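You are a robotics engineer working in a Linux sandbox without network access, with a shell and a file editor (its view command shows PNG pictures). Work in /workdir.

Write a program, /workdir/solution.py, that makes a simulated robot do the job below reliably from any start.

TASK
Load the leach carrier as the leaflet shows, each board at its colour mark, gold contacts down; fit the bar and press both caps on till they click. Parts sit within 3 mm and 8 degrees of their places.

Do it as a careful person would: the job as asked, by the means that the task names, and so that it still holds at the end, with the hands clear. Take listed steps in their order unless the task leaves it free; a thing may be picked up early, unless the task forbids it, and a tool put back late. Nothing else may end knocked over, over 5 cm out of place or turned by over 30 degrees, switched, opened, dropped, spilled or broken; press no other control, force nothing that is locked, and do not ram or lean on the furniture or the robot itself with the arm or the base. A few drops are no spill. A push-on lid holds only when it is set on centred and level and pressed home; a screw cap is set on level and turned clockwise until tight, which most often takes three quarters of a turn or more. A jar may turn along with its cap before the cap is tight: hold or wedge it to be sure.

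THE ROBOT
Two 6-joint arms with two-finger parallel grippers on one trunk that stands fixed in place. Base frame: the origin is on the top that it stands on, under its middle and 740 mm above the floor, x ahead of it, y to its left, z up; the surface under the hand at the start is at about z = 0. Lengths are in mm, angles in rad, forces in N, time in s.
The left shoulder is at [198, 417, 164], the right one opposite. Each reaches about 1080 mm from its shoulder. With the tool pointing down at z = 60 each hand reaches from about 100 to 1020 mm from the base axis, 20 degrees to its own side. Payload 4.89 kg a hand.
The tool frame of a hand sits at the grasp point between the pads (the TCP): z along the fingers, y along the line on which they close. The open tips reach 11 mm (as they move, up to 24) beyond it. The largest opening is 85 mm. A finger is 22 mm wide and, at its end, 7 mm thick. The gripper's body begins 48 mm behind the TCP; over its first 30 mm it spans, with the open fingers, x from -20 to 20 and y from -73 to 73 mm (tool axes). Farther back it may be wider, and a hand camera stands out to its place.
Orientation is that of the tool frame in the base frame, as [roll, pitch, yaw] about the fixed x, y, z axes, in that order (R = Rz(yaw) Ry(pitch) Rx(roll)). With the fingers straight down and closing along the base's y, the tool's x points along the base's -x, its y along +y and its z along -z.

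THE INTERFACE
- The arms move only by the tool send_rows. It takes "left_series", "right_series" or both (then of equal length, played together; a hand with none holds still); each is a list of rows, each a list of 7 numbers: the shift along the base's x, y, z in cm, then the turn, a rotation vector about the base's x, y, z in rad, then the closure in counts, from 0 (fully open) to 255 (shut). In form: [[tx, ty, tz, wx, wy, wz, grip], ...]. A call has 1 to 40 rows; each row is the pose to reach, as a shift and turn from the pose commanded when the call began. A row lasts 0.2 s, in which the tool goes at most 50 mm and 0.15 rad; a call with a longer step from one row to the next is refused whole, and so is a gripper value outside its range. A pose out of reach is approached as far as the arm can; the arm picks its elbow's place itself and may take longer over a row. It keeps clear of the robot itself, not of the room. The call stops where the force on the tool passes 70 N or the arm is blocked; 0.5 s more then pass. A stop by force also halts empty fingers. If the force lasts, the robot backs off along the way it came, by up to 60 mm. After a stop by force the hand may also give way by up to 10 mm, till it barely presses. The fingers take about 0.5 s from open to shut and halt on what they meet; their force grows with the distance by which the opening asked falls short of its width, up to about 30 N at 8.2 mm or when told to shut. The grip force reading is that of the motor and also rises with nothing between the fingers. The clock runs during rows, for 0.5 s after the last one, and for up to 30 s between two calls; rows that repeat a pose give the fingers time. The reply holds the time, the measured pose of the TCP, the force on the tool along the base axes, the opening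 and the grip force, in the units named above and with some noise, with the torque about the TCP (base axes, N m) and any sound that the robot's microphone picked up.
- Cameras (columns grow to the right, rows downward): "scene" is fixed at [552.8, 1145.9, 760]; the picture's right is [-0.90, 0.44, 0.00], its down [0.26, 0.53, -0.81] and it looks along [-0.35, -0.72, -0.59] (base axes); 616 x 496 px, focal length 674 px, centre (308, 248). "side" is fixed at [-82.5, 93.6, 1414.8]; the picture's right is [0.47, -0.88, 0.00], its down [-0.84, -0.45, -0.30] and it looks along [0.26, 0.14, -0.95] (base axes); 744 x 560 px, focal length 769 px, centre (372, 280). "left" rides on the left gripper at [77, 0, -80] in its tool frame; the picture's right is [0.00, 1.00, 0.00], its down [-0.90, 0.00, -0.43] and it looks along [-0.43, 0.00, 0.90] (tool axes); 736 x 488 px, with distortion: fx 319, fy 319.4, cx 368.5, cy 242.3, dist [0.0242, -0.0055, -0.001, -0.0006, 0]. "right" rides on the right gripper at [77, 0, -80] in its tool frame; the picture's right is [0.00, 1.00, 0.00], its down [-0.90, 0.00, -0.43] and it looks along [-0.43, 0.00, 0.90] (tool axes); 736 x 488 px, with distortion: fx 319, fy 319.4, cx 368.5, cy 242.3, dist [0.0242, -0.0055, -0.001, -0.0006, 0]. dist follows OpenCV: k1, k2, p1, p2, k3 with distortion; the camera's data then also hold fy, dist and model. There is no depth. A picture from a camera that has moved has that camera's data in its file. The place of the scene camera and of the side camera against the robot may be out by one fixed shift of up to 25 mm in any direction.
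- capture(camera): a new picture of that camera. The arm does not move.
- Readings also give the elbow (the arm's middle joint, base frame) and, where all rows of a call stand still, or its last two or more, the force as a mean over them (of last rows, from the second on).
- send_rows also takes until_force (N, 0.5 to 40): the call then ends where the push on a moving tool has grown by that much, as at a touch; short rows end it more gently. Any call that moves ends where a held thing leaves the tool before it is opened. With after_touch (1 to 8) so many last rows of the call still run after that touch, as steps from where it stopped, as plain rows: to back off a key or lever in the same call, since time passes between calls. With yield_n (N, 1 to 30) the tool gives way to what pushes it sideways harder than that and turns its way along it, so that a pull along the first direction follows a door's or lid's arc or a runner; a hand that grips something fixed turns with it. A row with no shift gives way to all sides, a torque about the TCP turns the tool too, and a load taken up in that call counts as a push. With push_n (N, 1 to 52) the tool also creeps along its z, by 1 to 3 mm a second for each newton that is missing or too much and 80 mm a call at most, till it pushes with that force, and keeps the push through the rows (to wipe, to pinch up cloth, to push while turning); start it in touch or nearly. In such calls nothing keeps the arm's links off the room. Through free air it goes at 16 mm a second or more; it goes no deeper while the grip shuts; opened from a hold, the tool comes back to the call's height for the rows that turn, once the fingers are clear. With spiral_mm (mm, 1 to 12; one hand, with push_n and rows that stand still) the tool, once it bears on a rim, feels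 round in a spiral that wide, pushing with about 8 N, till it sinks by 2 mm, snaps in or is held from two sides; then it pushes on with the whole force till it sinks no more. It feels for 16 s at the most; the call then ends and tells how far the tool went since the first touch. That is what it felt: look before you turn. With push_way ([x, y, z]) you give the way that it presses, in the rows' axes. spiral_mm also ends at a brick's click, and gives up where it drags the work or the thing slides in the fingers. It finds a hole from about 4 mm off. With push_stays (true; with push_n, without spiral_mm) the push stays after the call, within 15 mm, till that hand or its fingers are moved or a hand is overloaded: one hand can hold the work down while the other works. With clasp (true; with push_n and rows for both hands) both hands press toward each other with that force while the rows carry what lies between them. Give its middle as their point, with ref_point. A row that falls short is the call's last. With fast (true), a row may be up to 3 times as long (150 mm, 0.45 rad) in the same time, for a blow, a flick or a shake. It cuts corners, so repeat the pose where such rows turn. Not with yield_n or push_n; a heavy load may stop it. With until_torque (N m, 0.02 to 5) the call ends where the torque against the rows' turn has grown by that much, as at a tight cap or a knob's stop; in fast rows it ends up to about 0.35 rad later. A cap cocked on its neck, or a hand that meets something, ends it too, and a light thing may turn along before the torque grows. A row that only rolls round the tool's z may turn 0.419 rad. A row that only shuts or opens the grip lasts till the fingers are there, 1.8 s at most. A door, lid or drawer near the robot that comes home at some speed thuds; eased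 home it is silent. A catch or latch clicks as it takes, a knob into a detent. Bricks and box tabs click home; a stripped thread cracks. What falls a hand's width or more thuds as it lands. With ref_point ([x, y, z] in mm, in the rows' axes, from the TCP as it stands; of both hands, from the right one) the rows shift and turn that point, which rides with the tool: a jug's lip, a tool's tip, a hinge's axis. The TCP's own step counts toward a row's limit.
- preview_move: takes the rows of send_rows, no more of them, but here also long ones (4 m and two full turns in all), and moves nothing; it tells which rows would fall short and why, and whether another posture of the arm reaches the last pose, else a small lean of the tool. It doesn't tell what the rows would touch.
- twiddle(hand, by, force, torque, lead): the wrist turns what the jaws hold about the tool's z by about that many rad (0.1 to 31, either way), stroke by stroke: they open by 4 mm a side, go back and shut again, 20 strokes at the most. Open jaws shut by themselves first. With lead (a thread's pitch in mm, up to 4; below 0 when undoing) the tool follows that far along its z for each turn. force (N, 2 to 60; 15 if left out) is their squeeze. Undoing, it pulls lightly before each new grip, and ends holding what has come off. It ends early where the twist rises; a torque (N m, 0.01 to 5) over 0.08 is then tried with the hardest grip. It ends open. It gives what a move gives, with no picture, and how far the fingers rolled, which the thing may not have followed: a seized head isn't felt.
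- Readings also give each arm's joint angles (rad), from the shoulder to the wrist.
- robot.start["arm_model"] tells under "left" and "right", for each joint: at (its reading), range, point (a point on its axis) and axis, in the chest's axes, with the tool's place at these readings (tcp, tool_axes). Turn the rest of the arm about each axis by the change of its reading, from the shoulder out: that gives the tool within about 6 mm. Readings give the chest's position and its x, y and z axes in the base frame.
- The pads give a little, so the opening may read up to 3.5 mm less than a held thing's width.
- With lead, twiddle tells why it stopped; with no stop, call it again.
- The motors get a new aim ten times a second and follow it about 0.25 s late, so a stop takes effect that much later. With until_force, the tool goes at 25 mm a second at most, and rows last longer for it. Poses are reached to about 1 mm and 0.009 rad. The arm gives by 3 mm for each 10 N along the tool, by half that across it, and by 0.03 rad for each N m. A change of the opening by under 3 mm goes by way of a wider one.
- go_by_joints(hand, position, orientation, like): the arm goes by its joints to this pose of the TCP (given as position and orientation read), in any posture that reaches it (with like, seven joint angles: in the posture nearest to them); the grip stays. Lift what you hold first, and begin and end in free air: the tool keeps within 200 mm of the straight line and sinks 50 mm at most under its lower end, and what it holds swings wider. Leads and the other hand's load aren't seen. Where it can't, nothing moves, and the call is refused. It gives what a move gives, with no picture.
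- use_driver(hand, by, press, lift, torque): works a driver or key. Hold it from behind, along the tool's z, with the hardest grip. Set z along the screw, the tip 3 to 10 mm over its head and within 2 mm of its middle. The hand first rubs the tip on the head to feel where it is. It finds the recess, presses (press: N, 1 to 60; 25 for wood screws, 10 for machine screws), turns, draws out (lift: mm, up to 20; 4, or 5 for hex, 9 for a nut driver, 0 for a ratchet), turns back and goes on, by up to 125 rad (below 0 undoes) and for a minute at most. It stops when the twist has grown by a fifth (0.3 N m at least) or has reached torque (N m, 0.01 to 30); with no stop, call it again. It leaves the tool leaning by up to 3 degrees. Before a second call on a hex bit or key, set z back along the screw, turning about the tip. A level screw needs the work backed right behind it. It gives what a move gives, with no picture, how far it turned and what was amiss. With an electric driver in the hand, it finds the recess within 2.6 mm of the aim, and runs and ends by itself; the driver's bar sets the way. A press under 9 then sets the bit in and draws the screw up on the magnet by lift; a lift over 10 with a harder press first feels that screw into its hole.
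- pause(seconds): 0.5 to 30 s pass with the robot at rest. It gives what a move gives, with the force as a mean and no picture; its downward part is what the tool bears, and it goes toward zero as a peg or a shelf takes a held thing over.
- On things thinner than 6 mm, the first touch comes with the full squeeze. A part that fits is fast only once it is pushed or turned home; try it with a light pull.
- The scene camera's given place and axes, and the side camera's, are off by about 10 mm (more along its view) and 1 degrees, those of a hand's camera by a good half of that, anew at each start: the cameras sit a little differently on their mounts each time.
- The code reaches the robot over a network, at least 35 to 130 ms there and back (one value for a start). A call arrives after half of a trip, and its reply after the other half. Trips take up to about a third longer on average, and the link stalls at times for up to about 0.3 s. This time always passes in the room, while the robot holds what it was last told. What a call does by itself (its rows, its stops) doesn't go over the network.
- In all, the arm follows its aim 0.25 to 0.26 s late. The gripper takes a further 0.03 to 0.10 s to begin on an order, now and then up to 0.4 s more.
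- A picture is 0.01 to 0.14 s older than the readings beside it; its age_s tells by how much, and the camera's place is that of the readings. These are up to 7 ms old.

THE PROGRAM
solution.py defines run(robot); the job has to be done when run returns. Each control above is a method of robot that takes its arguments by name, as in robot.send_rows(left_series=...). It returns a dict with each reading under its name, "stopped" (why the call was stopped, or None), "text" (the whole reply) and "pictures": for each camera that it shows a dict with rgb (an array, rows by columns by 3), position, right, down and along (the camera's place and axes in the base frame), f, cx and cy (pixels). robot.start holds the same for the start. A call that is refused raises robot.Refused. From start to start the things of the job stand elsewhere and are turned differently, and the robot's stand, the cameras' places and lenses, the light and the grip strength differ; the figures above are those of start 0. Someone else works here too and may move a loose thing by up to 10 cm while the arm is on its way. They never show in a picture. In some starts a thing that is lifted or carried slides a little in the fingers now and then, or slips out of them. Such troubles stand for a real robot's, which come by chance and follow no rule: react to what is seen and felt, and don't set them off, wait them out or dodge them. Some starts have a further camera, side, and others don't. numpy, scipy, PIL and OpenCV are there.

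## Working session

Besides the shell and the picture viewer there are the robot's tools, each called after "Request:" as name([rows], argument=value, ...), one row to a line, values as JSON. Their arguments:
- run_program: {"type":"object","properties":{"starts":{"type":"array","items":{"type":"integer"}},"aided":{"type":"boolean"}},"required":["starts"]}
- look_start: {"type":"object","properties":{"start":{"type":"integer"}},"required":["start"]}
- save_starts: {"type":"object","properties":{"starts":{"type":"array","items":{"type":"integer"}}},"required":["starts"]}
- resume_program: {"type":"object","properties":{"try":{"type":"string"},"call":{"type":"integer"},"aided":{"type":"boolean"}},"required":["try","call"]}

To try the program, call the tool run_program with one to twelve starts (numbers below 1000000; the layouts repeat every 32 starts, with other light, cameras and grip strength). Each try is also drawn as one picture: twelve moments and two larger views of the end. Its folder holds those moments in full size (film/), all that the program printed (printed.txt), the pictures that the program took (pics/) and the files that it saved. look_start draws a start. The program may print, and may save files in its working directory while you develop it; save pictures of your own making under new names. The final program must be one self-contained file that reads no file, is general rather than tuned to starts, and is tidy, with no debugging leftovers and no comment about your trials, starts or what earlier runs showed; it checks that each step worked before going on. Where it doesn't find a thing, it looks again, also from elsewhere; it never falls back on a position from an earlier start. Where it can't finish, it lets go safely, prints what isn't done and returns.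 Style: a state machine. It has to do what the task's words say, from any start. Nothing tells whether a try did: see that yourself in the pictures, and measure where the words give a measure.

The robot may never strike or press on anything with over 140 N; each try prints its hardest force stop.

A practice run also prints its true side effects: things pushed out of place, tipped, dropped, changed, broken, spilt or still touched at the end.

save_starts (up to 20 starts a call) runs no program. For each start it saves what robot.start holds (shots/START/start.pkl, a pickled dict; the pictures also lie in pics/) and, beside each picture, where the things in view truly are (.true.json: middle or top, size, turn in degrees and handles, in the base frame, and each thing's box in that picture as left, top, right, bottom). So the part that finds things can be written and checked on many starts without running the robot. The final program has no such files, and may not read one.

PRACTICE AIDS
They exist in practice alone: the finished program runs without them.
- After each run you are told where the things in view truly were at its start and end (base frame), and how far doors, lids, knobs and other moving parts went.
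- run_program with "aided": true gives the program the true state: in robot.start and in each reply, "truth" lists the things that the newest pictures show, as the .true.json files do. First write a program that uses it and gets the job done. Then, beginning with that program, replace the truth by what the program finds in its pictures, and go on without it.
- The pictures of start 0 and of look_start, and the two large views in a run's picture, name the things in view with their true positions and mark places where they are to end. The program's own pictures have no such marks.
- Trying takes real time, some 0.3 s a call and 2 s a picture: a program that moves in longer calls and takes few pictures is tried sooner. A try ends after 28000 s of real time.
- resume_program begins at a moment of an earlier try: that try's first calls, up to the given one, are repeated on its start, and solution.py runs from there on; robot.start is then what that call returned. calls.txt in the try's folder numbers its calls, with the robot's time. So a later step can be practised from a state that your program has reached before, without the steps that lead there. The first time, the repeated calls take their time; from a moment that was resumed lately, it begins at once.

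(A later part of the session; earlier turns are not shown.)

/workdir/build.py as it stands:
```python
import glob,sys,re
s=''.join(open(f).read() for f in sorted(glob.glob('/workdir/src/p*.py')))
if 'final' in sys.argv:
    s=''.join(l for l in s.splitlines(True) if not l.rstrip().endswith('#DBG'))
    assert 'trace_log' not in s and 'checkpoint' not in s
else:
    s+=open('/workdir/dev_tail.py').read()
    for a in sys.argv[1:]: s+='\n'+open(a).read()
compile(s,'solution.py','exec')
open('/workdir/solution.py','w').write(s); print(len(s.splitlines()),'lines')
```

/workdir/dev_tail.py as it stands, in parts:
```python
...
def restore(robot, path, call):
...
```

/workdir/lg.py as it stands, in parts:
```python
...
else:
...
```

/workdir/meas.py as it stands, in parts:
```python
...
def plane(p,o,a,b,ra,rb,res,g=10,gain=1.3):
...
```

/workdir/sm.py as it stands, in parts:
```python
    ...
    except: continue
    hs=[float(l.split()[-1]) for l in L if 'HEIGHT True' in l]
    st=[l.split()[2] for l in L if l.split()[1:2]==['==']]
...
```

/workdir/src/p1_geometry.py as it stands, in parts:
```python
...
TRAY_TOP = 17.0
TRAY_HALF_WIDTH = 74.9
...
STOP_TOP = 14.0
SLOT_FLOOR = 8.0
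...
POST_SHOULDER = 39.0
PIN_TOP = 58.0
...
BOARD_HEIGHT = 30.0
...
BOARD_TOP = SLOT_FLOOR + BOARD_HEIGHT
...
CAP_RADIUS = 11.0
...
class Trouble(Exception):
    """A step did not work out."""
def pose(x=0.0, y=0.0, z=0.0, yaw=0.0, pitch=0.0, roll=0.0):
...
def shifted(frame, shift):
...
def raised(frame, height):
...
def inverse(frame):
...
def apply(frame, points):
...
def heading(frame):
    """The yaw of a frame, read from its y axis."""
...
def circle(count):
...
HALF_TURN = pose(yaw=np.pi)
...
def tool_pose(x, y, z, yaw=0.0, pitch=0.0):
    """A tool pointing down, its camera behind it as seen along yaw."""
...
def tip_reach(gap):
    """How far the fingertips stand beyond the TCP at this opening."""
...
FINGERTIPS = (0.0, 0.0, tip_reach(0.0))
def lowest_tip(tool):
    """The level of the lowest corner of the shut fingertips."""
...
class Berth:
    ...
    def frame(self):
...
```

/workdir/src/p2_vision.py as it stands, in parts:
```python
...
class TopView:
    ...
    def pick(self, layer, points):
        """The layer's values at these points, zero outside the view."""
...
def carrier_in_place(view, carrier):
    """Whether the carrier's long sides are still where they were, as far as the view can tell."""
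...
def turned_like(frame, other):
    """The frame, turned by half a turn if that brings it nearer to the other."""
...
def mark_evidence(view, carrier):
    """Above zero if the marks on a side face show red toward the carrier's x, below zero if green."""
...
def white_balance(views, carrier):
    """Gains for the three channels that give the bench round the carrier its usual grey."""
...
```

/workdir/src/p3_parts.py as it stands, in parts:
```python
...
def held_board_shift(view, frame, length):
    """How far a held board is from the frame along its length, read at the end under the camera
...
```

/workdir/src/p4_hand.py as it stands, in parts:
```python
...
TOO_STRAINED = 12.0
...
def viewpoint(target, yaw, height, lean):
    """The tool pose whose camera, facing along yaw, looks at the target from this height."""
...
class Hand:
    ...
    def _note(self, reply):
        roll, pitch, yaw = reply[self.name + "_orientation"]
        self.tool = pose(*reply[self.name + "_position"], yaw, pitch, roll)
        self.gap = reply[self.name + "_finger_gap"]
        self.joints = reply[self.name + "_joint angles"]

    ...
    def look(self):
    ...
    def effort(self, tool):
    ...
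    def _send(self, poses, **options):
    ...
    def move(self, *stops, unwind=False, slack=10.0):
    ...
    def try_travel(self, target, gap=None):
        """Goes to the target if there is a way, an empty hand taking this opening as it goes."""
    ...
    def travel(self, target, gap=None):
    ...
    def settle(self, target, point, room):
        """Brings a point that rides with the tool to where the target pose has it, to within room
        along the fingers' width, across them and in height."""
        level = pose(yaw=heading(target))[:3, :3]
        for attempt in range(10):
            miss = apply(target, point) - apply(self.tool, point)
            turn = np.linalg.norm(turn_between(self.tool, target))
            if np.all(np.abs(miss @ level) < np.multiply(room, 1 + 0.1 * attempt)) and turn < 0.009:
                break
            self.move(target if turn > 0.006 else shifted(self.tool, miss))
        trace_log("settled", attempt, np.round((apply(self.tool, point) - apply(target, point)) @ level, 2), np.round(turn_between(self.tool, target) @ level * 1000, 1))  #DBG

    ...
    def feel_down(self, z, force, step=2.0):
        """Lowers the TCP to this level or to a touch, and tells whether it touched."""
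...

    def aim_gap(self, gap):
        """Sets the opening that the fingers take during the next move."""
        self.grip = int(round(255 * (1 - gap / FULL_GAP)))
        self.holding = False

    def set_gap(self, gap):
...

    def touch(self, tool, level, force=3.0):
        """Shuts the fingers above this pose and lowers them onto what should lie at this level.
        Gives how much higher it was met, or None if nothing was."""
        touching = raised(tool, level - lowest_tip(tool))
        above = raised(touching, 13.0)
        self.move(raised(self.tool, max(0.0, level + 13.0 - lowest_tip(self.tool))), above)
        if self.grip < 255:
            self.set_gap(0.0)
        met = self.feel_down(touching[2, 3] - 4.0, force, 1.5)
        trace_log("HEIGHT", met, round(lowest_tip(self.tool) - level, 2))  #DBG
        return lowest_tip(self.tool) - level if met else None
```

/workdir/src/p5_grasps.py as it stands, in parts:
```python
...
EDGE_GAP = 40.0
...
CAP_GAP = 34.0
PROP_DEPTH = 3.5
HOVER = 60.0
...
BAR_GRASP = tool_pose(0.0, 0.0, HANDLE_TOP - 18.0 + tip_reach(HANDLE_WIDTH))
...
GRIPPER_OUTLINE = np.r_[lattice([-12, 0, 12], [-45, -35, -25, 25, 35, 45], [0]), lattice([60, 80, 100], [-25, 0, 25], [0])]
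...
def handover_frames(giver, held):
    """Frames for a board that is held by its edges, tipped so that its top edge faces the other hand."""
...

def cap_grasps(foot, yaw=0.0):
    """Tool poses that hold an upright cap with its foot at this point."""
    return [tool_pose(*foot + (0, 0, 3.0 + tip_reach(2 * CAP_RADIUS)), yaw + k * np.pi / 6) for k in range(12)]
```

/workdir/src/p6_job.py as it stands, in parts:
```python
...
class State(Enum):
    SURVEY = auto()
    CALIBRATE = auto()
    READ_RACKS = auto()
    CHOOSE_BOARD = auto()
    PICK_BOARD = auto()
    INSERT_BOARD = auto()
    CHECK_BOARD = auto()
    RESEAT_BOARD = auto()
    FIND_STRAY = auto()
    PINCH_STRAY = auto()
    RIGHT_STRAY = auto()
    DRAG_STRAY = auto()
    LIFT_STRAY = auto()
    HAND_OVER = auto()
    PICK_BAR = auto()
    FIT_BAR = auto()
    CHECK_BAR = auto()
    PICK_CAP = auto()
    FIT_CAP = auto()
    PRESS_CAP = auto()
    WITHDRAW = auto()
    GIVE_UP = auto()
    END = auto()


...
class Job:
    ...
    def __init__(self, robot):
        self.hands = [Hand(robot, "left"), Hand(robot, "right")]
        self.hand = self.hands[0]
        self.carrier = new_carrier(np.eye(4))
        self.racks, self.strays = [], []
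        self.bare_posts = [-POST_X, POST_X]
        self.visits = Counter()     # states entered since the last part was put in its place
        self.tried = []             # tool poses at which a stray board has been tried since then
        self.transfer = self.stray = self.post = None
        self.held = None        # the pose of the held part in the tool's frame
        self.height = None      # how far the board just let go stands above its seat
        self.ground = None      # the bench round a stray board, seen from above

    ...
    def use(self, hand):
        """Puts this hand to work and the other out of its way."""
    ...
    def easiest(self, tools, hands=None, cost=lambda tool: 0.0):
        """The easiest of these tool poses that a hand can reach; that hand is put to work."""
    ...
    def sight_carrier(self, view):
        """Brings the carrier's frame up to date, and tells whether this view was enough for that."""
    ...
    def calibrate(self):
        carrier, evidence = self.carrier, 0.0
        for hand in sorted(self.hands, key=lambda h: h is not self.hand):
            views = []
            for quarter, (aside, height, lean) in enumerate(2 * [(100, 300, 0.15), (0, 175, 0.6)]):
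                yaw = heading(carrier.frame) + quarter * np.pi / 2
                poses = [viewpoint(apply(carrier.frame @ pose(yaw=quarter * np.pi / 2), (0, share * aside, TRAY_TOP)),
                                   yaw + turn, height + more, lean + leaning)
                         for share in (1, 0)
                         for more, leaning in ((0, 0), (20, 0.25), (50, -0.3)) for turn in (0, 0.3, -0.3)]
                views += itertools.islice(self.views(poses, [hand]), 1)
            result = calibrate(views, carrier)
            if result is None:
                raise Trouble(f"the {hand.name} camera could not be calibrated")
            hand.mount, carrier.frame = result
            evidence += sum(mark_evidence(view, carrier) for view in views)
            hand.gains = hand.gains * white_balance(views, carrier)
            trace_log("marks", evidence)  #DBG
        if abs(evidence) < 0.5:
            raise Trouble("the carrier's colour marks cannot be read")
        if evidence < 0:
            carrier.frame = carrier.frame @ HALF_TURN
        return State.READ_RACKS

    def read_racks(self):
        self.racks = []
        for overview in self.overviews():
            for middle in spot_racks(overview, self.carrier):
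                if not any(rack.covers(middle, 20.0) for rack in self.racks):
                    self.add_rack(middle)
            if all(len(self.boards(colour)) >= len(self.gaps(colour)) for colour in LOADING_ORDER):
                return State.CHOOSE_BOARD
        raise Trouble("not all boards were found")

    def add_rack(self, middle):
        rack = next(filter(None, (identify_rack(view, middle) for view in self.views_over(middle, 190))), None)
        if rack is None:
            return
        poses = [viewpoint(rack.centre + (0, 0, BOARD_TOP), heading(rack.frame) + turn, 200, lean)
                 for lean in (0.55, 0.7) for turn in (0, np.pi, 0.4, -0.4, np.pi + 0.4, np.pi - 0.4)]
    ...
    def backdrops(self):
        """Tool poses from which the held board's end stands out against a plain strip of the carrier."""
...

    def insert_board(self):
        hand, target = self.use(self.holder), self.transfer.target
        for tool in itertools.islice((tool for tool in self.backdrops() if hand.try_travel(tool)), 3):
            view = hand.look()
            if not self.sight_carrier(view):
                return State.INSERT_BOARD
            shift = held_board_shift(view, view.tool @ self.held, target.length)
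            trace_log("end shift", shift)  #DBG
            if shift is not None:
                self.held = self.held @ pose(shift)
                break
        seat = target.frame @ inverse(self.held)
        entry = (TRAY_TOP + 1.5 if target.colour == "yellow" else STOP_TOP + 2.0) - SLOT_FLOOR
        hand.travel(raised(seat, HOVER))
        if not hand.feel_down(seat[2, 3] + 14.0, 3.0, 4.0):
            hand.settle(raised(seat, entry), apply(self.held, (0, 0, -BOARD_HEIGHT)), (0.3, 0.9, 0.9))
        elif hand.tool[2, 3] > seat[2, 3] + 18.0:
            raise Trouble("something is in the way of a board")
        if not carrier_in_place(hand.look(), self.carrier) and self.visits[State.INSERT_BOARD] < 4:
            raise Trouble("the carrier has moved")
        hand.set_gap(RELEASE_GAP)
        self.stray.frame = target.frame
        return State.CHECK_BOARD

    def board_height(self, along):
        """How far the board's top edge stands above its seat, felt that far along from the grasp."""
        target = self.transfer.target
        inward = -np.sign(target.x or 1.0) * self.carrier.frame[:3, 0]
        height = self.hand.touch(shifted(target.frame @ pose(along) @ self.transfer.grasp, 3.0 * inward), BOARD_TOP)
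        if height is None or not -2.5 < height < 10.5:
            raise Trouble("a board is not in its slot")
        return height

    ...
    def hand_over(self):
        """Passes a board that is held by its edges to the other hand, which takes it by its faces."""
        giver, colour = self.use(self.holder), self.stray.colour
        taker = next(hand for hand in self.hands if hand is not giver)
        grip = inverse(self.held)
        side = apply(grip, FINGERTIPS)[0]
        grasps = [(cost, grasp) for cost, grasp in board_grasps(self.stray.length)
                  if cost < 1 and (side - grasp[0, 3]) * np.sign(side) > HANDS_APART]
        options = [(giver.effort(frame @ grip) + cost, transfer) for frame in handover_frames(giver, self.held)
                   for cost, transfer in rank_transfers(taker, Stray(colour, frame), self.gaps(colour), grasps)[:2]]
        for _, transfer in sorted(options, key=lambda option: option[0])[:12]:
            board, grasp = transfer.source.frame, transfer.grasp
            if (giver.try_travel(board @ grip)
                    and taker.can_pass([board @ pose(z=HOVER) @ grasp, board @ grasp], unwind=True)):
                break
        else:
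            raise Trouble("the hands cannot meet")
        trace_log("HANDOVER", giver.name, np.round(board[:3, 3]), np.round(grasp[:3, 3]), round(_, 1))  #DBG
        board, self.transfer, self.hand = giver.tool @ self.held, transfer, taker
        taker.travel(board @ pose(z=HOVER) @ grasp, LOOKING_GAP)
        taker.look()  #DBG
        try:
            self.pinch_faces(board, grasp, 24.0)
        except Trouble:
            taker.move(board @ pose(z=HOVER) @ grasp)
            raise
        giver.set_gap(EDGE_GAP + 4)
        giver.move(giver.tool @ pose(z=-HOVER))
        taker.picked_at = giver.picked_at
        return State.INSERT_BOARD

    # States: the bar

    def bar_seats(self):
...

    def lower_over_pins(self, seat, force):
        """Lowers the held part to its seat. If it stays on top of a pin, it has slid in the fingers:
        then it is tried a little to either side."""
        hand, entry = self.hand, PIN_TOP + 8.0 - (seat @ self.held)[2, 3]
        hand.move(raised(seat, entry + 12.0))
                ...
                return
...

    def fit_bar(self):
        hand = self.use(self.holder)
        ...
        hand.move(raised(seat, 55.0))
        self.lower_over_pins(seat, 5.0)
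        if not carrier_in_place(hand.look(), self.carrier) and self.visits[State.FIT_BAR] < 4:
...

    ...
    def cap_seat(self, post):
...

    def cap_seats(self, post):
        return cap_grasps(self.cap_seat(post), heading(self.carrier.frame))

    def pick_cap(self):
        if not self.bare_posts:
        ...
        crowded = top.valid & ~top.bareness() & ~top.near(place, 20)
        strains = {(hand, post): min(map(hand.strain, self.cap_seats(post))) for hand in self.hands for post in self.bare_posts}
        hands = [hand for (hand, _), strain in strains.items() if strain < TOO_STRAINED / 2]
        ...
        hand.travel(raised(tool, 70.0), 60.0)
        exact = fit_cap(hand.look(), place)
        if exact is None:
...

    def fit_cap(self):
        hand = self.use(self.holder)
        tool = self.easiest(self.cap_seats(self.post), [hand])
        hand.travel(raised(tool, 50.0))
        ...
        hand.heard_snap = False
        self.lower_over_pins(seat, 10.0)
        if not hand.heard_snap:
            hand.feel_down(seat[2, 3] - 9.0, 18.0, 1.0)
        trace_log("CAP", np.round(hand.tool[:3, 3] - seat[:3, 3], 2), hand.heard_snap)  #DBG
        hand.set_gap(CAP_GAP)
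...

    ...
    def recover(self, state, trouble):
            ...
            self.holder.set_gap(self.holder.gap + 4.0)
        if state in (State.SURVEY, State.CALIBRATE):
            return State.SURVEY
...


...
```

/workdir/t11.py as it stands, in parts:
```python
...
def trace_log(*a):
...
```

View /workdir/v/a.png

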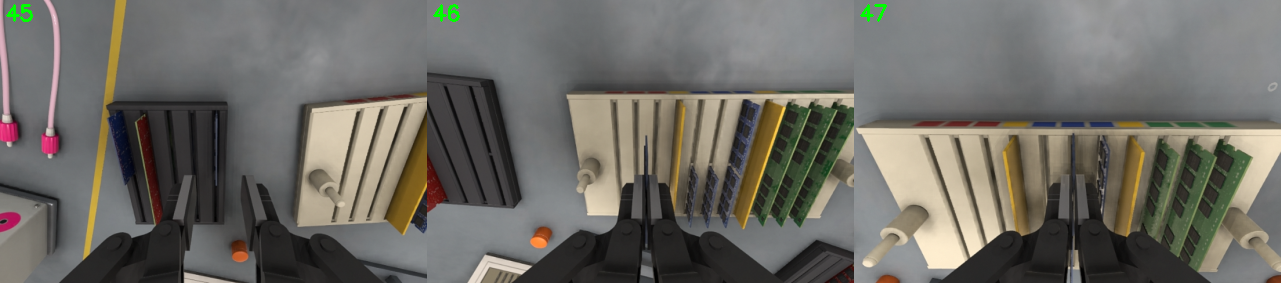

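```bash
cd /workdir; cat > t13.py <<'E'
import sys,glob,re,numpy as np
for d in sorted(sum([glob.glob(f"runs/{int(a):03d}_start*") for a in sys.argv[1:]],[])):
    L=open(d+'/log.txt').read().splitlines(); cur=None
    for i,l in enumerate(L):
        w=l.split()
        if w[1:2]==['PLAN']: plan=l
        if w[1:3]==['==','INSERT_BOARD']: cur=dict(plan=plan,F=0,h=[],ih=[],t=w[0],es=None,st=None,fit=None)
        if not cur: continue
        if w[1:2]==['INHAND'] and not cur['h']: cur['ih'].append(re.sub(r'\s+',' ',l[l.index('['):l.index(' z ')]))
        if w[1:3]==['end','shift']: cur['es']=w[3][:4]
        if w[1:2]==['settled'] and not cur['h']: cur['st']=re.sub(r'\s+',' ',l[l.index('settled')+8:l.index(']')+1])
        if w[2:3]==['mv'] and not cur['h']: cur['F']=max(cur['F'],float(re.search(r'F \[(.*?)\]',l).group(1).split(',')[2]))
        if w[1:2]==['HEIGHT']: cur['h'].append(round(float(w[3]),1))
        if w[1:3] in(['==','CHOOSE_BOARD'],['==','FIND_STRAY']):
            if len(cur['h'])>1 or cur['F']>5:
                p=cur['plan'].split(); g=re.search(r'grasp \[\s*(\S+)',cur['plan']).group(1)
                print(d[-2:],cur['t'],p[2][0],p[3][0],re.search(r'-> (\S+ \S+)',cur['plan']).group(1),'g',g,p[-1],'es',cur['es'],'ih',cur['ih'][0],cur['ih'][-1],'st',cur['st'],'F',cur['F'],cur['h'])
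            cur=None
E
python3 t13.py 30
```

```text
33 134.7 l y -40.0 0.0 g 0. -0.0 es -0.7 ih [-2 1 31] 1 [-2 0 31] 0 st None F 1.0 [5.0, 6.8, -0.0]
33 351.1 l b -20.0 -35.9 g 0. -0.0 es -1.5 ih [-1 0 23] 0 [ 0 0 24] 0 st 1 [-0.01 0.14 0.7 ] F 2.9 [5.8, 3.6, -0.3]
35 556.0 r r 100.0 0.0 g 33. -0.0 es -1.2 ih [-35 0 24] 0 [-34 0 23] 0 st 2 [-0.09 0.85 0.7 ] F 0.1 [5.5, 4.0, -0.4]
36 143.5 l y -40.0 0.0 g -0. 0.0 es 0.19 ih [ 0 0 23] 0 [ 0 0 22] 0 st 2 [ 0.05 -0.01 0.1 ] F 1.3 [4.8, 3.0, -0.1]
39 425.5 l b 0.0 -35.9 g 0. -0.0 es -4.8 ih [-4 0 25] 1 [-3 0 27] 6 st 6 [ 0.03 -0.11 -0.21] F 16.5 [-0.3]
40 150.1 l y 40.0 0.0 g -0. 0.0 es 0.69 ih [ 0 0 23] 0 [ 1 0 23] 0 st 1 [-0.09 -0.2 -0.1 ] F 0.7 [5.0, 2.7, -0.2]
40 211.3 r g -60.0 0.0 g -0. 0.0 es 0.09 ih [-1 0 27] 0 [ 0 0 27] 3 st 2 [ 0.22 0.32 -0.6 ] F 6.0 [3.8, -0.0, -0.1]
40 469.1 r b -20.0 -35.9 g -0. 0.0 es 3.49 ih [-5 0 24] 0 [-5 0 24] 0 st 3 [-0.33 0.49 0.92] F 1.1 [4.6, 2.7, -0.3]
41 437.3 l b -20.0 35.9 g -0. 0.0 es 8.49 ih [-1 0 24] 0 [ 0 0 24] 0 st 1 [0.02 0.73 0.77] F 0.4 [5.2, -3.2]
41 490.6 l b -20.0 35.9 g -20. 0.0 es 3.39 ih [-24 0 30] 4 [-25 0 29] 1 st 4 [-0.17 -0.23 -0.71] F 7.5 [2.4, 4.1, -0.2]
41 545.7 l b 0.0 35.9 g -0. 0.0 es 3.69 ih [-3 0 22] 0 [-3 0 23] 0 st 4 [0.25 0.91 0.51] F 1.3 [4.6, 6.2, -0.3]
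42 351.6 r b -20.0 -35.9 g -0. 0.0 es 1.19 ih [-2 0 22] 0 [-2 0 22] 0 st 1 [-0.01 0.44 -0.2 ] F 0.4 [4.6, 2.6, 4.3, 2.6, -0.2]
42 425.1 r b 0.0 -35.9 g -0. 0.0 es 3.29 ih [-3 0 24] 0 [-2 0 25] 0 st 3 [-0.24 0.74 0.31] F 1.5 [4.2, 2.4, -0.1]
42 517.7 r b 20.0 -35.9 g 5. -0.2 es 0.79 ih [-2 0 23] 0 [-2 0 23] 0 st 2 [-0.27 0.28 0.1 ] F 0.3 [2.0, -2.1, 1.3, 3.5, 1.6, 3.6, -0.3]
46 121.4 r y -40.0 0.0 g 0. -0.0 es -0.9 ih [ 1 0 24] 0 [ 0 0 23] 0 st 5 [-0.45 -0.34 0.3 ] F 1.4 [5.1, 3.1, -0.1]
46 174.3 r y 40.0 0.0 g 0. -0.0 es -1.0 ih [ 0 0 24] 0 [ 0 1 24] 0 st 4 [-0.28 -0.64 -0.6 ] F 1.4 [4.7, 2.9, -0.1]
46 227.6 r g -60.0 0.0 g -0. 0.0 es 1.09 ih [ 0 0 25] 0 [-1 0 25] 1 st 3 [0.23 0.07 0.7 ] F 7.1 [3.7, 5.4, -0.1]
47 412.8 r b -20.0 35.9 g 0. -0.0 es -1.4 ih [ 0 0 26] 0 [ 0 0 26] 0 st 1 [-0.23 -0.14 0.8 ] F 1.0 [4.5, 2.4, -0.4]
```

```bash
cd /workdir; for s in 37 41; do grep -n "hole match\| bar \[\|LOWERED\|INHAND grey\|TROUBLE FIT\| fit \[" runs/030_start$s/log.txt | awk -F: '{print $2}' | sed 's/  */ /g' | awk '/hole match/{f=1} f' | awk '!/INHAND/ || $0!=p {print} {p=$0}' | awk '{k=$0; sub(/^ *[0-9.]+ /,"",k); if(k!=q)print; q=k}' | cut -c1-110 | head -32; echo; done
```

```text
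 575.1 hole match 0.85 [511.1 185.5 8. ]
 575.1 hole match 0.82 [473.7 -67.2 8. ]
 575.1 bar [492.51 59.02] -98.47 255.5 (49, 0.765625) 0.17
 583.5 INHAND grey [-1 0 29] 0 z 81.0
 587.8 INHAND grey [ 0 0 29] 0 z 94.0
 587.8 fit [193.18 132.87] -175.72 [('rail', 60, 1.0), ('end', 23, 0.82), ('slot', 0, 0.0)]
 589.7 INHAND grey [-1 0 29] 0 z 93.0
 591.1 INHAND grey [-1 0 30] 0 z 78.0
 592.5 INHAND grey [-1 0 30] 0 z 67.0
 595.2 INHAND grey [-1 0 29] 0 z 56.0
 595.2 LOWERED 0.0 [ 0.23 0.39 16.9 ] False
 596.6 INHAND grey [-1 0 30] 0 z 62.0
 598.1 INHAND grey [-1 0 29] 0 z 66.0
 600.4 INHAND grey [-1 0 29] 0 z 58.0
 600.4 LOWERED 2.5 [-2.07 0.19 18.8 ] False
 601.9 INHAND grey [ 0 0 30] 0 z 63.0
 603.3 INHAND grey [ 0 0 30] 0 z 66.0
 605.6 INHAND grey [-1 1 29] 0 z 58.0
 605.6 LOWERED -2.5 [ 2.93 -0.51 18.8 ] False
 607.1 INHAND grey [-1 0 30] 0 z 64.0
 608.5 INHAND grey [-1 0 29] 0 z 66.0
 610.7 INHAND grey [-1 0 29] 0 z 58.0
 610.7 LOWERED 5.0 [-4.87 -0.81 18.8 ] False
 612.2 INHAND grey [-2 0 30] 0 z 64.0
 613.6 INHAND grey [-1 0 30] 0 z 66.0
 615.8 INHAND grey [ 0 0 30] 0 z 58.0
 615.8 LOWERED -5.0 [ 6.13 -0.01 19.1 ] False
 617.2 INHAND grey [-1 0 30] 0 z 64.0
 618.7 INHAND grey [-1 0 29] 0 z 66.0
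 621.0 INHAND grey [-1 0 30] 0 z 58.0
 621.0 LOWERED 7.5 [-6.87 -0.51 18.9 ] False
 622.4 INHAND grey [-1 0 29] 0 z 64.0

 712.4 hole match 0.84 [504. 227.6 8. ]
 712.4 hole match 0.85 [483. -27.5 8. ]
 712.4 bar [493.51 100.08] -94.71 256.0 (64, 1.0) 0.22
 722.0 INHAND grey [ 0 0 30] 0 z 81.0
 726.8 INHAND grey [-1 0 32] 1 z 91.0
 726.8 fit [276.15 137.33] 22.33 [('rail', 49, 1.0), ('end', 22, 0.81), ('slot', 0, 0.0)]
 728.6 INHAND grey [-1 0 31] 0 z 95.0
 730.1 INHAND grey [ 0 0 31] 0 z 77.0
 731.5 INHAND grey [-1 0 31] 0 z 65.0
 732.9 INHAND grey [ 0 1 31] 0 z 66.0
 735.5 INHAND grey [-1 0 31] 0 z 57.0
 735.5 LOWERED 0.0 [ 0.86 0.74 17.7 ] False
 736.9 INHAND grey [-1 0 31] 0 z 63.0
 738.4 INHAND grey [ 0 0 31] 0 z 66.0
 741.2 INHAND grey [-1 0 31] 0 z 66.0
 743.6 INHAND grey [ 0 0 31] 0 z 57.0
 743.6 LOWERED 2.5 [-0.84 -1.16 18.3 ] False
 745.1 INHAND grey [-1 0 30] 0 z 64.0
 746.5 INHAND grey [ 0 0 31] 0 z 66.0
 749.4 INHAND grey [ 0 0 30] 0 z 67.0
 751.5 INHAND grey [ 0 0 31] 0 z 58.0
 751.5 LOWERED -2.5 [ 2.26 0.74 19.1 ] False
 753.0 INHAND grey [ 0 0 31] 0 z 63.0
 754.4 INHAND grey [ 0 0 31] 0 z 67.0
 756.8 INHAND grey [ 0 0 31] 0 z 58.0
 756.8 LOWERED 5.0 [-3.94 -1.36 19. ] False
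 758.2 INHAND grey [ 0 0 31] 0 z 64.0
 759.7 INHAND grey [-1 -1 30] 0 z 65.0
 762.0 INHAND grey [ 0 0 31] 0 z 58.0
 762.0 LOWERED -5.0 [ 5.06 2.94 19. ] False
 763.4 INHAND grey [-1 0 30] 0 z 63.0
 764.8 INHAND grey [-1 0 31] 0 z 66.0
```

```bash
cd /workdir; python3 lg.py 30:37 588 601 | grep -v INHAND | cut -c1-150;  python3 lg.py 30:37 630 660 | grep -v INHAND | cut -c1-150 | grep "fit\|settled\|LOWERED"; python3 lg.py 30:41 728 736 | grep -v INHAND | cut -c1-150; python3 lg.py 30:41 779 890 | grep  "fit\|LOWERED" | grep -v PIC| cut -c1-100; grep -h "LOWERED 0.0" runs/030*/log.txt | awk '{print}' | sed 's/  */ /g' | cut -c1-50 | paste - - - 
```

```text
 589.7 #401 mv l 5 [192.6, 132.7, 147.1] F [0.6, 0.1, -0.8] [0.0, 0.03, 0.0] gap 14.0 22.7 
 591.1 #402 mv l 4 [191.4, 132.9, 131.5] F [-0.8, 1.0, -1.4] [-0.04, 0.02, 0.0] gap 14.0 23.0 
 592.5 #403 mv l 4 [192.3, 132.7, 120.6] F [-0.2, 0.4, -2.2] [0.03, 0.01, -0.01] gap 14.0 22.9 
 592.5 settled 1 [-0.07 -0.02 1. ] [-1.6 0. 1.1]
 595.2 #404 mv l 21 [192.6, 133.2, 109.5] F [-0.1, 1.0, -1.6] [-0.03, 0.05, 0.03] gap 14.0 22.3 {'until_force': 5.0} STOP 10 (left hand): forceked; th
 595.2 LOWERED 0.0 [ 0.23 0.39 16.9 ] False
 596.6 #405 mv l 4 [193.2, 133.0, 115.7] F [0.3, -0.2, -0.8] [-0.01, -0.01, 0.02] gap 14.0 23.4 
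 598.1 #406 mv l 4 [190.1, 132.7, 119.0] F [0.3, 0.5, -1.0] [0.03, 0.01, -0.02] gap 14.0 22.6 
 598.1 settled 1 [ 0.23 0.14 -0.6 ] [-1.6 0. 1.1]
 600.4 #407 mv l 19 [190.3, 133.0, 111.4] F [2.3, 0.3, -0.9] [-0.01, 0.02, 0.05] gap 14.0 22.3 {'until_force': 5.0} STOP 8 (left hand): forceked; the 
 600.4 LOWERED 2.5 [-2.07 0.19 18.8 ] False
 632.4 #429 PIC 60 left ['fit_bar', 'run']
 632.4 fit [193.18 132.57] -175.75 [('rail', 60, 1.0), ('end', 22, 0.79), ('slot', 0, 0.0)]
 637.1 settled 1 [-0.27 -0.01 0. ] [ 0.4 -0. 0.5]
 642.0 LOWERED 0.0 [-0.27 -0.41 0. ] False
 642.0 #434 PIC 61 left ['fit_bar', 'run']
 728.6 #474 mv l 5 [275.4, 136.6, 150.0] F [-0.7, 1.5, -0.9] [0.0, -0.02, -0.01] gap 13.9 40.4 
 730.1 #475 mv l 4 [275.2, 137.0, 131.9] F [-0.1, -0.2, -1.9] [0.04, -0.01, 0.0] gap 13.9 40.8 
 731.5 #476 mv l 4 [275.6, 136.6, 120.4] F [0.2, -0.9, -1.2] [0.01, 0.02, 0.01] gap 13.9 40.6 
 732.9 #477 mv l 4 [276.2, 137.3, 120.8] F [0.7, -0.1, -1.8] [0.02, 0.02, 0.01] gap 13.9 40.9 
 732.9 settled 2 [ 0.37 0.04 -0.2 ] [-1.6 -2. -1.8]
 735.5 #478 mv l 20 [276.6, 137.9, 111.7] F [0.0, 0.1, -1.4] [0.0, 0.01, -0.02] gap 13.9 41.0 {'until_force': 5.0} STOP 10 (left hand): forceked; the 
 735.5 LOWERED 0.0 [ 0.86 0.74 17.7 ] False
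 781.4 fit [276.61 137.45] 22.34 [('rail', 52, 1.0), ('end', 22, 0.81), ('slot', 0, 0.0)]
 789.9 LOWERED 0.0 [ 0. 1.12 17.1 ] False
 795.1 LOWERED 2.5 [-1.8 -1.38 19.1 ] False
 803.2 LOWERED -2.5 [ 2.5 0.62 19. ] False
 815.4 LOWERED 5.0 [-4.2 -2.68 18.9 ] False
 821.6 LOWERED -5.0 [ 4. 2.52 19.1 ] False
 832.5 LOWERED 7.5 [-7.3 -2.88 19. ] False
 839.2 LOWERED -7.5 [ 7.3 3.22 19.1 ] False
 842.6 fit [276.41 137.32] 22.35 [('rail', 51, 1.0), ('end', 22, 0.81), ('slot', 0, 0.0)]
 855.4 LOWERED 0.0 [0.5 0.35 0.1 ] False
 884.5 fit [276.7 137.29] 22.33 [('rail', 44, 1.0), ('end', 20, 1.0), ('slot', 0, 0.0)]
 592.8 LOWERED 0.0 [ 0.65 -0.66 0.2 ] False	 630.5 LOWERED 0.0 [ 1.13 -0.31 1.7 ] False	 669.3 LOWERED 0.0 [0.02 0.69 1.6 ] False
 628.7 LOWERED 0.0 [0.14 0.2 0.2 ] False	 667.5 LOWERED 0.0 [ 0.4 -0.47 0.39] True	 710.1 LOWERED 0.0 [-0.42 0.03 0.4 ] True
 662.8 LOWERED 0.0 [-0.05 -0.37 0.3 ] False	 595.2 LOWERED 0.0 [ 0.23 0.39 16.9 ] False	 642.0 LOWERED 0.0 [-0.27 -0.41 0. ] False
 685.4 LOWERED 0.0 [0.05 0.49 1.3 ] False	 726.5 LOWERED 0.0 [ 0.44 -0.3 0.3 ] True	 623.0 LOWERED 0.0 [ 0.57 -0.67 0.1 ] False
 664.0 LOWERED 0.0 [0.24 1.39 1.4 ] False	 712.7 LOWERED 0.0 [ 0.24 -0.37 1.4 ] False	 679.0 LOWERED 0.0 [0.16 0.2 0.3 ] False
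 718.2 LOWERED 0.0 [-0.51 0.69 0.7 ] True	 757.3 LOWERED 0.0 [ 0.32 -0.18 0.1 ] True	 735.5 LOWERED 0.0 [ 0.86 0.74 17.7 ] False
 789.9 LOWERED 0.0 [ 0. 1.12 17.1 ] False	 855.4 LOWERED 0.0 [0.5 0.35 0.1 ] False	 891.2 LOWERED 0.0 [0.6 0.69 1.5 ] False
 932.0 LOWERED 0.0 [0.33 0.15 0.5 ] True	 811.9 LOWERED 0.0 [0.05 0.16 0.4 ] False	 855.2 LOWERED 0.0 [ 0.85 -0.86 1.4 ] False
 893.9 LOWERED 0.0 [ 1.12 2. 11. ] False	 951.5 LOWERED 0.0 [-0.46 -0.27 0.4 ] True	 745.1 LOWERED 0.0 [0.32 0.09 0.3 ] False
 783.6 LOWERED 0.0 [-0.77 0.16 0.5 ] True	 820.5 LOWERED 0.0 [ 0.17 -0.1 0.39] True	 649.5 LOWERED 0.0 [-0.04 0.61 0.2 ] False
 690.4 LOWERED 0.0 [-0.83 0.02 1.6 ] False	 752.0 LOWERED 0.0 [0.03 0.13 0.5 ] True	
```

```bash
cd /workdir; python3 lg.py 30:36 672 699 | cut -c1-140 | grep -v "preview"; python3 lg.py 30:36 699 702 | cut -c1-190| grep preview | head -2; python3 lg.py 30:47 708 735 | cut -c1-140 | grep "cap\|settled\|TROUBLE\|until"
```

```text
 675.2 #450 mv l 16 [151.2, 181.6, 640.7] F [-0.5, 0.3, 0.7] [0.02, 0.01, -0.03] gap 85.2 0.1 
 675.2 #451 PIC 60 left ['views', 'overviews']
 675.2 cap? [182. 158. 0.] 0.99 1.0 1.0
 675.2 cap? [191. 359. 0.] 1.04 1.0 1.0
 675.2 cap? [ 595. -376. 0.] 0.8 0.65 0.0
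 675.2 cap? [ 594. -418. 0.] 0.62 0.41 0.0
 682.0 #456 mv r 25 [190.5, 360.4, 95.4] F [-0.7, 0.7, 0.2] [-0.03, 0.0, -0.01] gap 59.9 0.1 
 682.0 #457 PIC 61 right ['pick_cap', 'run']
 682.0 cap [191.18 360.83 0. ] 0.99
 683.8 #458 mv r 5 [191.0, 361.2, 45.6] F [1.0, -0.1, -0.1] [0.02, 0.03, 0.0] gap 33.8 0.1 
 683.8 settled 1 [ 0.34 -0.12 1.04] [ 3.6 -3. 1.8]
 686.3 #459 mv r 10 [191.0, 360.0, 27.0] F [-0.4, 0.3, 0.4] [-0.03, -0.02, -0.02] gap 33.8 0.1 {'until_force': 6.0} 
 687.7 #460 mv r 3 [191.0, 360.0, 27.0] F [0.3, -0.6, 0.7] [0.0, 0.01, -0.01] gap 0.0 18.7 
 689.1 #461 mv r 3 [191.0, 360.0, 27.0] F [0.3, 0.5, -0.6] [-0.04, -0.01, 0.02] gap 34.2 0.1 
 689.1 TROUBLE PICK_CAP Trouble('the fingers missed a part')
 689.1 == PICK_CAP after call 461
 690.9 #462 mv r 6 [190.9, 359.9, 115.7] F [0.0, -0.3, 0.0] [0.03, -0.01, 0.0] gap 34.2 0.0 
 696.5 #464 mv r 25 [350.0, -469.9, 378.5] F [0.1, -0.1, 0.5] [0.0, 0.0, 0.02] gap 34.2 0.1 
 698.0 #466 mv l 4 [149.7, 179.8, 640.9] F [0.2, -0.1, 0.1] [0.0, 0.01, -0.01] gap 85.2 0.0 
 698.0 #467 PIC 62 left ['views', 'overviews']
 698.0 cap? [146. 337. 0.] 1.02 1.0 1.0
 698.0 cap? [182. 158. 0.] 1.01 1.0 1.0
 698.0 cap? [ 593. -416. 0.] 0.62 0.39 0.0
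 698.0 cap? [ 594. -379. 0.] 1.05 0.64 0.0
 698.0 TROUBLE PICK_CAP Trouble('no hand reaches a part')
 698.0 == PICK_CAP after call 483
 701.5 #487 preview right hand would fall short: row 6, 7 (row 6: the arm would meet the other arm; short by 22.0 mm and 0.035 rad; no clear posture reaches the last pose
 701.5 #488 preview right hand would fall short: row 7, 8 (row 7: the arm would meet the other arm; short by 20.0 mm and 0.052 rad; no clear posture reaches the last pose
 710.5 #500 PIC 68 left ['pick_cap', 'run']
 710.5 cap [ 168.57 -115.19 0. ] 1.02
 713.6 settled 2 [0.31 0.05 0.24] [ 3.6 0. -1.2]
 716.2 #503 mv l 10 [167.6, -115.8, 26.3] F [-0.1, 1.3, -0.1] [-0.01, -0.01, -0.01] gap 34.5 0.1 {'until_force': 6.0} 
 718.9 TROUBLE PICK_CAP Trouble('the fingers missed a part')
 725.0 cap? [ 231. -159. 0.] 1.27 1.0 0.99
 725.0 cap? [ 595. -378. 0.] 1.2 0.63 0.0
 725.0 cap? [ 595. -415. 0.] 0.47 0.39 0.0
 730.5 #513 PIC 70 left ['pick_cap', 'run']
 730.5 cap [ 231.36 -159.65 0. ] 0.98
 735.0 settled 3 [ 0.07 -0.38 0.04] [-0.4 5. 1.4]
```

```bash
cd /workdir; python3 lg.py 30:45 140 | head -8 | cut -c1-200; python3 lg.py 30:45 228 262 | grep -v INHAND | cut -c1-230 | head -24; grep "preview" runs/030_start45/log.txt | awk '$1>255' | sed 's/.*preview //; s/row [0-9, ]*//g; s/[0-9.]* mm and [0-9.]* rad//' | cut -c1-120 | sort | uniq -c | sort -rn | head -5
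```

```text
146 #88 INSERT_BOARD | TROUBLE INSERT_BOARD Dropped('a part slipped out of the fingers')
149 #90 FIND_STRAY p18 p19 p20 | stray [296.3 -22. 10. ] [ 98. 5.9 -21. ] 2.16 2.47
163 #100 FIND_STRAY p21 p22 p23 | stray [296. -21.8 9.9] [ 96.9 7.1 -21.3] 2.21 2.65
180 #110 DRAG_STRAY | DRAG [ 10. -23. 0.]
196 #116 FIND_STRAY p24 p25 p26 | stray [298.9 -34.8 1.1] [-84.4 -0.1 -18.3] 1.35 2.22
210 #126 LIFT_STRAY p27 | gold [0.72 0.69]
233 #136 HAND_OVER | HANDOVER left [330. 20. 135.] [-33. -0. 8.] 3.2 p28 | TROUBLE HAND_OVER Trouble('the left arm fell short')
 229.9 #133 mv l 12 [278.9, -28.0, 25.0] F [-0.8, -0.7, 0.7] [0.0, 0.01, 0.0] gap 40.4 0.0 {'until_force': 2.0} STOP 9 (left hand): forceked; the commanded pose now li 
 231.3 #134 mv l 3 [278.7, -28.2, 26.0] F [-0.8, 1.4, 2.8] [0.0, -0.02, -0.01] gap 30.2 7.4 
 233.1 #135 mv l 6 [279.2, -28.1, 113.7] F [-0.2, -0.7, 0.3] [0.03, 0.01, -0.02] gap 30.2 7.4 
 233.1 #136 PIC 27 left ['lift_stray', 'run']
 233.1 gold [0.72 0.69]
 233.1 == HAND_OVER after call 136
 236.3 #138 mv l 12 [309.8, 48.7, 142.4] F [0.1, 0.3, -1.3] [0.01, -0.01, 0.01] gap 30.2 7.5 
 236.3 HANDOVER left [330. 20. 135.] [-33. -0. 8.] 3.2
 241.6 #141 mv r 22 [361.4, -155.9, 240.5] F [-1.0, 0.8, -0.7] [0.01, -0.05, 0.02] gap 30.2 0.1 
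 244.6 #142 mv r 12 [361.5, -27.6, 184.5] F [0.0, 0.0, -0.1] [0.0, 0.04, 0.0] gap 30.2 0.1 
 244.6 #143 PIC 28 right ['hand_over', 'run']
 246.1 #144 mv r 4 [364.2, -0.1, 155.0] F [0.0, 0.4, -0.3] [0.02, 0.01, 0.0] gap 24.3 0.1 
 246.1 settled 1 [-0.07 0.16 -0.95] [0.2 1.2 4.2]
 248.9 #145 mv r 11 [365.8, 14.2, 140.7] F [-0.1, 0.3, 0.1] [-0.01, 0.03, 0.01] gap 24.3 0.1 {'until_force': 6.0} 
 250.3 #146 mv r 3 [365.8, 14.3, 140.7] F [0.8, 0.9, 0.6] [-0.02, 0.06, -0.03] gap 2.1 29.5 
 251.7 #147 mv l 3 [309.8, 48.6, 142.1] F [-0.7, -0.7, -0.6] [-0.01, -0.05, 0.06] gap 44.2 0.1 
 252.5 #148 mv l 5 [300.5, 60.0, 152.4] F [0.7, -0.8, -1.0] [0.05, -0.03, -0.03] gap 44.2 0.1 
 252.5 TROUBLE HAND_OVER Trouble('the left arm fell short')
 252.5 == HAND_OVER after call 148
 257.6 #150 mv l 22 [173.5, 159.9, 565.4] F [0.3, -0.4, 0.3] [0.0, -0.01, -0.02] gap 44.2 0.1 
 259.6 #151 mv l 7 [149.5, 179.5, 640.3] F [-0.1, 0.1, 0.6] [-0.01, 0.0, -0.05] gap 44.2 0.0 
    132 left hand would fall short: (: the arm would meet the other arm; short by ; no clear posture reaches the last pose from 
```

```bash
cd /workdir; python3 - <<'E'
def sub(s,a,b):
    assert s.count(a)==1,(a,s.count(a)); return s.replace(a,b)
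def between(s,a,b): return s[s.index(a):s.index(b,s.index(a))]
p='src/p4_hand.py'; s=open(p).read()
s=sub(s,'''        self.joints = reply''','''        self.push = reply[self.name + "_force"][2]
        self.joints = reply''')
s=sub(s,'''        along the fingers' width, across them and in height."""''','''        along the fingers' width, across them and in height; or until the tool rests on something."""''')
s=sub(s,"and turn < 0.009:\n","and turn < 0.009 or self.push > 6.0:\n")
s=sub(s,'''    def aim_gap(self, gap):''','''    def circle_round(self, middle, length, width, force):
        """Presses lightly while the tool goes once round an oval in its own xy plane."""
        level = pose(*middle[:2], self.tool[2, 3], heading(self.tool))
        spots = apply(level, circle(8 + 2 * round(length)) * (length, width, 0.0))
        self._send([shifted(self.tool, spot - self.tool[:3, 3]) for spot in (*spots, spots[0])], push_n=force, push_way=[0, 0, -1])

    def aim_gap(self, gap):''')
s=s.replace("goes once round an oval in its own xy plane.","goes once round a level oval, longer along the fingers' width.")
s=s[:s.index('    def touch(self')]+'''    def touch(self, tool, level):
        """Shuts the fingers above this pose and lowers them onto what should lie at this level.
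        Gives how much higher it was met, or None if nothing was."""
        touching = raised(tool, level - lowest_tip(tool))
        above = raised(touching, 13.0)
        for _ in range(3):
            self.move(raised(self.tool, max(0.0, level + 13.0 - lowest_tip(self.tool))), above)
            if self.grip < 255:
                self.set_gap(0.0)
            self.settle(above, FINGERTIPS, (3.0, 1.5, 3.0))
            met = self.feel_down(touching[2, 3] - 4.0, 3.0, 1.5)
            aside = apply(inverse(touching) @ self.tool, FINGERTIPS)[1]
            trace_log("HEIGHT", met, round(lowest_tip(self.tool) - level, 2), round(aside, 1))  #DBG
            if abs(aside) < 2.8:
                break
            above = above @ pose(y=-aside / 2)
        return lowest_tip(self.tool) - level if met else None
'''
open(p,'w').write(s)

p='src/p5_grasps.py'; s=open(p).read()
s=s[:s.index('def cap_grasps(')]+'''def cap_grasps(foot, lean, yaw=0.0):
    """Tool poses that lean this much and hold an upright cap with its foot at this point."""
    tips = foot + (0, 0, 3.0 + 11.0 * abs(np.sin(lean)))
    return [tool_pose(*tips, yaw + k * np.pi / 6, lean) @ pose(z=-tip_reach(2 * CAP_RADIUS)) for k in range(12)]
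'''
s=sub(s,"PROP_DEPTH =","CAP_LEANS = (0.0, 0.3, -0.3, 0.55)\nPROP_DEPTH =")
open(p,'w').write(s)

p='src/p6_job.py'; s=open(p).read()
s=sub(s,"    READ_RACKS = auto()","    READ_MARKS = auto()\n    READ_RACKS = auto()")
s=sub(s,"        self.ground = None ","        self.evidence = 0.0     # how clearly the marks show that the carrier's x points to its red end\n        self.ground = None ")
s=sub(s,"        carrier, evidence = self.carrier, 0.0\n","        carrier, self.evidence = self.carrier, 0.0\n")
s=sub(s,between(s,"            evidence += sum(mark_evidence","    def read_racks"),'''            hand.gains = hand.gains * white_balance(views, carrier)
            self.evidence += sum(mark_evidence(view, carrier) for view in views)
        return State.READ_MARKS

    def read_marks(self):
        """Tells the carrier's red end from its green one, by the marks on one of its long sides."""
        carrier = self.carrier
        for side in (1, -1):
            poses = [viewpoint(apply(carrier.frame, (0.0, side * TRAY_HALF_WIDTH, 9.0)),
                               heading(carrier.frame) - side * np.pi / 2 + turn, height, lean)
                     for turn in (0, 0.5, -0.5, 0.9, -0.9, 1.2, -1.2) for height, lean in ((200, 0.6), (260, 0.75))]
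            views = self.views(poses, most=3)
            while abs(self.evidence) < 0.5 and (view := next(views, None)):
                if self.sight_carrier(view):
                    self.evidence += mark_evidence(view, carrier)
        trace_log("marks", self.evidence)  #DBG
        if abs(self.evidence) < 0.5:
            raise Trouble("the carrier's colour marks cannot be read")
        if self.evidence < 0:
            carrier.frame = carrier.frame @ HALF_TURN
        return State.READ_RACKS

''')
s=sub(s,"if state in (State.SURVEY, State.CALIBRATE):","if state in (State.SURVEY, State.CALIBRATE, State.READ_MARKS):")
s=sub(s,between(s,"    def insert_board(self):","        if not carrier_in_place(hand.look(), self.carrier) and self.visits[State.INSERT"),'''    def insert_board(self):
        hand, target, shifts = self.use(self.holder), self.transfer.target, []
        for tool in itertools.islice((tool for tool in self.backdrops() if hand.try_travel(tool)), 4):
            view = hand.look()
            if not self.sight_carrier(view):
                return State.INSERT_BOARD
            shift = held_board_shift(view, view.tool @ self.held, target.length)
            trace_log("end shift", shift and round(shift, 1))  #DBG
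            if shift is not None:
                if abs(shift) < 3.5 or any(abs(shift - other) < 1.5 for other in shifts):
                    self.held = self.held @ pose(shift)
                    break
                shifts.append(shift)
        seat, foot = target.frame @ inverse(self.held), apply(self.held, (0, 0, -BOARD_HEIGHT))
        entry = (TRAY_TOP + 1.5 if target.colour == "yellow" else STOP_TOP + 2.0) - SLOT_FLOOR
        hand.travel(raised(seat, HOVER))
        for height, step, room in ((18.0, 4.0, (1.0, 1.0, 2.5)), (entry, 2.0, (0.3, 0.9, 0.9))):
            if hand.feel_down(seat[2, 3] + height + 1.0, 3.0, step):
                break
            hand.settle(raised(seat, height), foot, room)
        if hand.tool[2, 3] > seat[2, 3] + 18.0:
            raise Trouble("something is in the way of a board")
''')
s=sub(s,'''        inward = -np.sign(target.x or 1.0) * self.carrier.frame[:3, 0]
        height = self.hand.touch(shifted(target.frame @ pose(along) @ self.transfer.grasp, 3.0 * inward), BOARD_TOP)
''','''        height = self.hand.touch(target.frame @ pose(along) @ self.transfer.grasp, BOARD_TOP)
''')
s=sub(s,"options = [(giver.effort(frame @ grip) + cost, transfer) for frame in handover_frames(giver, self.held)\n","retreat = pose(z=-HOVER)\n        options = [(giver.effort(frame @ grip) + giver.effort(frame @ grip @ retreat) + cost, transfer)\n                   for frame in handover_frames(giver, self.held)\n")
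s=sub(s,'''        giver.set_gap(EDGE_GAP + 4)
        giver.move(giver.tool @ pose(z=-HOVER))
        taker.picked_at = giver.picked_at
''','''        taker.picked_at = giver.picked_at
        giver.set_gap(EDGE_GAP + 4)
        giver.move(giver.tool @ retreat, slack=2 * HOVER)
''')
s=sub(s,between(s,"    def lower_over_pins(","    def fit_bar("),'''    def lower_over_pins(self, seat):
        """Lowers the held part to its seat, feeling round in ever wider ovals while it stays on top of a pin."""
        hand, entry = self.hand, PIN_TOP + 10.0 - (seat @ self.held)[2, 3]
        hand.move(raised(seat, entry + 12.0))
        hand.settle(raised(seat, entry), self.held[:3, 3], (0.4, 0.4, 1.5))
        hand.feel_down(seat[2, 3] - 2.0, 5.0, 1.5)
        for length, width in ((1.2, 1.2), (2.2, 2.2), (3.3, 1.0), (3.3, 3.3), (4.5, 1.5), (6.0, 1.5), (7.5, 1.5)):
            trace_log("LOWERED", length, np.round(hand.tool[:3, 3] - seat[:3, 3], 2), hand.heard_snap)  #DBG
            if hand.tool[2, 3] > seat[2, 3] + 7.5:
                hand.circle_round(seat[:3, 3], length, width, 4.0)
                hand.feel_down(seat[2, 3] - 2.0, 3.0, 1.5)
            else:  #DBG
                break  #DBG
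        if hand.tool[2, 3] > seat[2, 3] + 7.5:
            raise Trouble("a part does not go over its pin")

''')
s=sub(s,"self.lower_over_pins(seat, 5.0)","self.lower_over_pins(seat)")
s=sub(s,between(s,"    def cap_seats(","    def pick_cap"),'''    def cap_seats(self, post, lean):
        return cap_grasps(self.cap_seat(post), lean, heading(self.carrier.frame))

''')
s=sub(s,between(s,"        strains = {(hand, post)","        exact = fit_cap("),'''        for lean in CAP_LEANS:
            strains = {(hand, post): min(map(hand.strain, self.cap_seats(post, lean))) for hand in self.hands for post in self.bare_posts}
            hands = [hand for hand in self.hands if min(strains[hand, post] for post in self.bare_posts) < TOO_STRAINED / 2]
            try:
                tool = self.easiest(cap_grasps(place, lean), hands,
                                    lambda tool: 20 * top.pick(crowded, apply(tool, GRIPPER_OUTLINE)).mean())
                break
            except Trouble:
                if lean == CAP_LEANS[-1]:
                    raise
        hand, self.lean = self.hand, lean
        self.post = min(self.bare_posts, key=lambda post: strains[hand, post])
        hand.travel(raised(tool, 70.0), 60.0)
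''')
s=sub(s,"self.transfer = self.stray = self.post = None","self.transfer = self.stray = self.post = self.lean = None")
s=sub(s,"self.easiest(self.cap_seats(self.post), [hand])","self.easiest(self.cap_seats(self.post, self.lean), [hand])")
s=sub(s,'''        self.lower_over_pins(seat, 10.0)
        if not hand.heard_snap:
            hand.feel_down(seat[2, 3] - 9.0, 18.0, 1.0)
''','''        self.lower_over_pins(seat)
        if not hand.heard_snap:
            hand.feel_down(seat[2, 3] - 10.0, 20.0, 1.0)
''')
open(p,'w').write(s)
p='sm.py'; s=open(p).read(); s=s.replace("float(l.split()[-1])","float(l.split()[3])"); open(p,'w').write(s)
E
python3 lg.py 30:35 585 | cut -c1-100
cat > e10.py <<'E'
def resume(robot,job,state):
    job,state=restore(robot,'/workdir/runs/030_start35/ck.pkl',CALL)
    job.lean=None
    hand=job.use(job.holder)
    bar=job.easiest(job.bar_seats(),[hand])@inverse(BAR_GRASP)
    for dx,dy,dyaw in ((0,1.5,0),(0,0,.014),(2,0,0),(0,-2.5,0),(-1.5,1,-.012),(4,0,0),(-6,0.5,0),(1,1,.02),(0,0,0)):
        hand.travel(bar@pose(-45.0,0.0,55.0)@inverse(job.held)); job.sight_carrier(hand.look())
        seat=turned_like(job.carrier.frame@pose(z=POST_SHOULDER),bar)@pose(dx,dy,0,dyaw)@inverse(job.held)
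        hand.move(raised(seat,55.0)); trace_log('EMULATE',dx,dy,dyaw)
        try: job.lower_over_pins(seat)
        except Trouble as e: trace_log('TROUBLE',e)
        hand.move(raised(hand.tool,40))
    return job,State.END
E
```

```text
586 #395 CHECK_BOARD | HEIGHT True -0.42
594 #399 PICK_BAR p56 p57
615 #413 FIT_BAR p58 | LOWERED 0.0 [0.14 0.2 0.2 ] False p59
630 #424 CHECK_BAR | HEIGHT True -0.12
638 #429 PICK_CAP p60 p61
657 #441 FIT_CAP p62 | LOWERED 0.0 [ 0.4 -0.47 0.39] True | CAP [ 0.4 -0.47 0.39] True
669 #449 PRESS_CAP | HEIGHT True 3.7
676 #453 PICK_CAP p63 p64
696 #465 FIT_CAP p65 | LOWERED 0.0 [-0.42 0.03 0.4 ] True | CAP [-0.42 0.03 0.4 ] True
712 #474 PRESS_CAP | HEIGHT True 3.45
719 #478 PICK_CAP
719 #478 WITHDRAW
```

```bash
cd /workdir; sed -i 's/CALL/413/' e10.py; python3 build.py e10.py
```

```text
2223 lines
```

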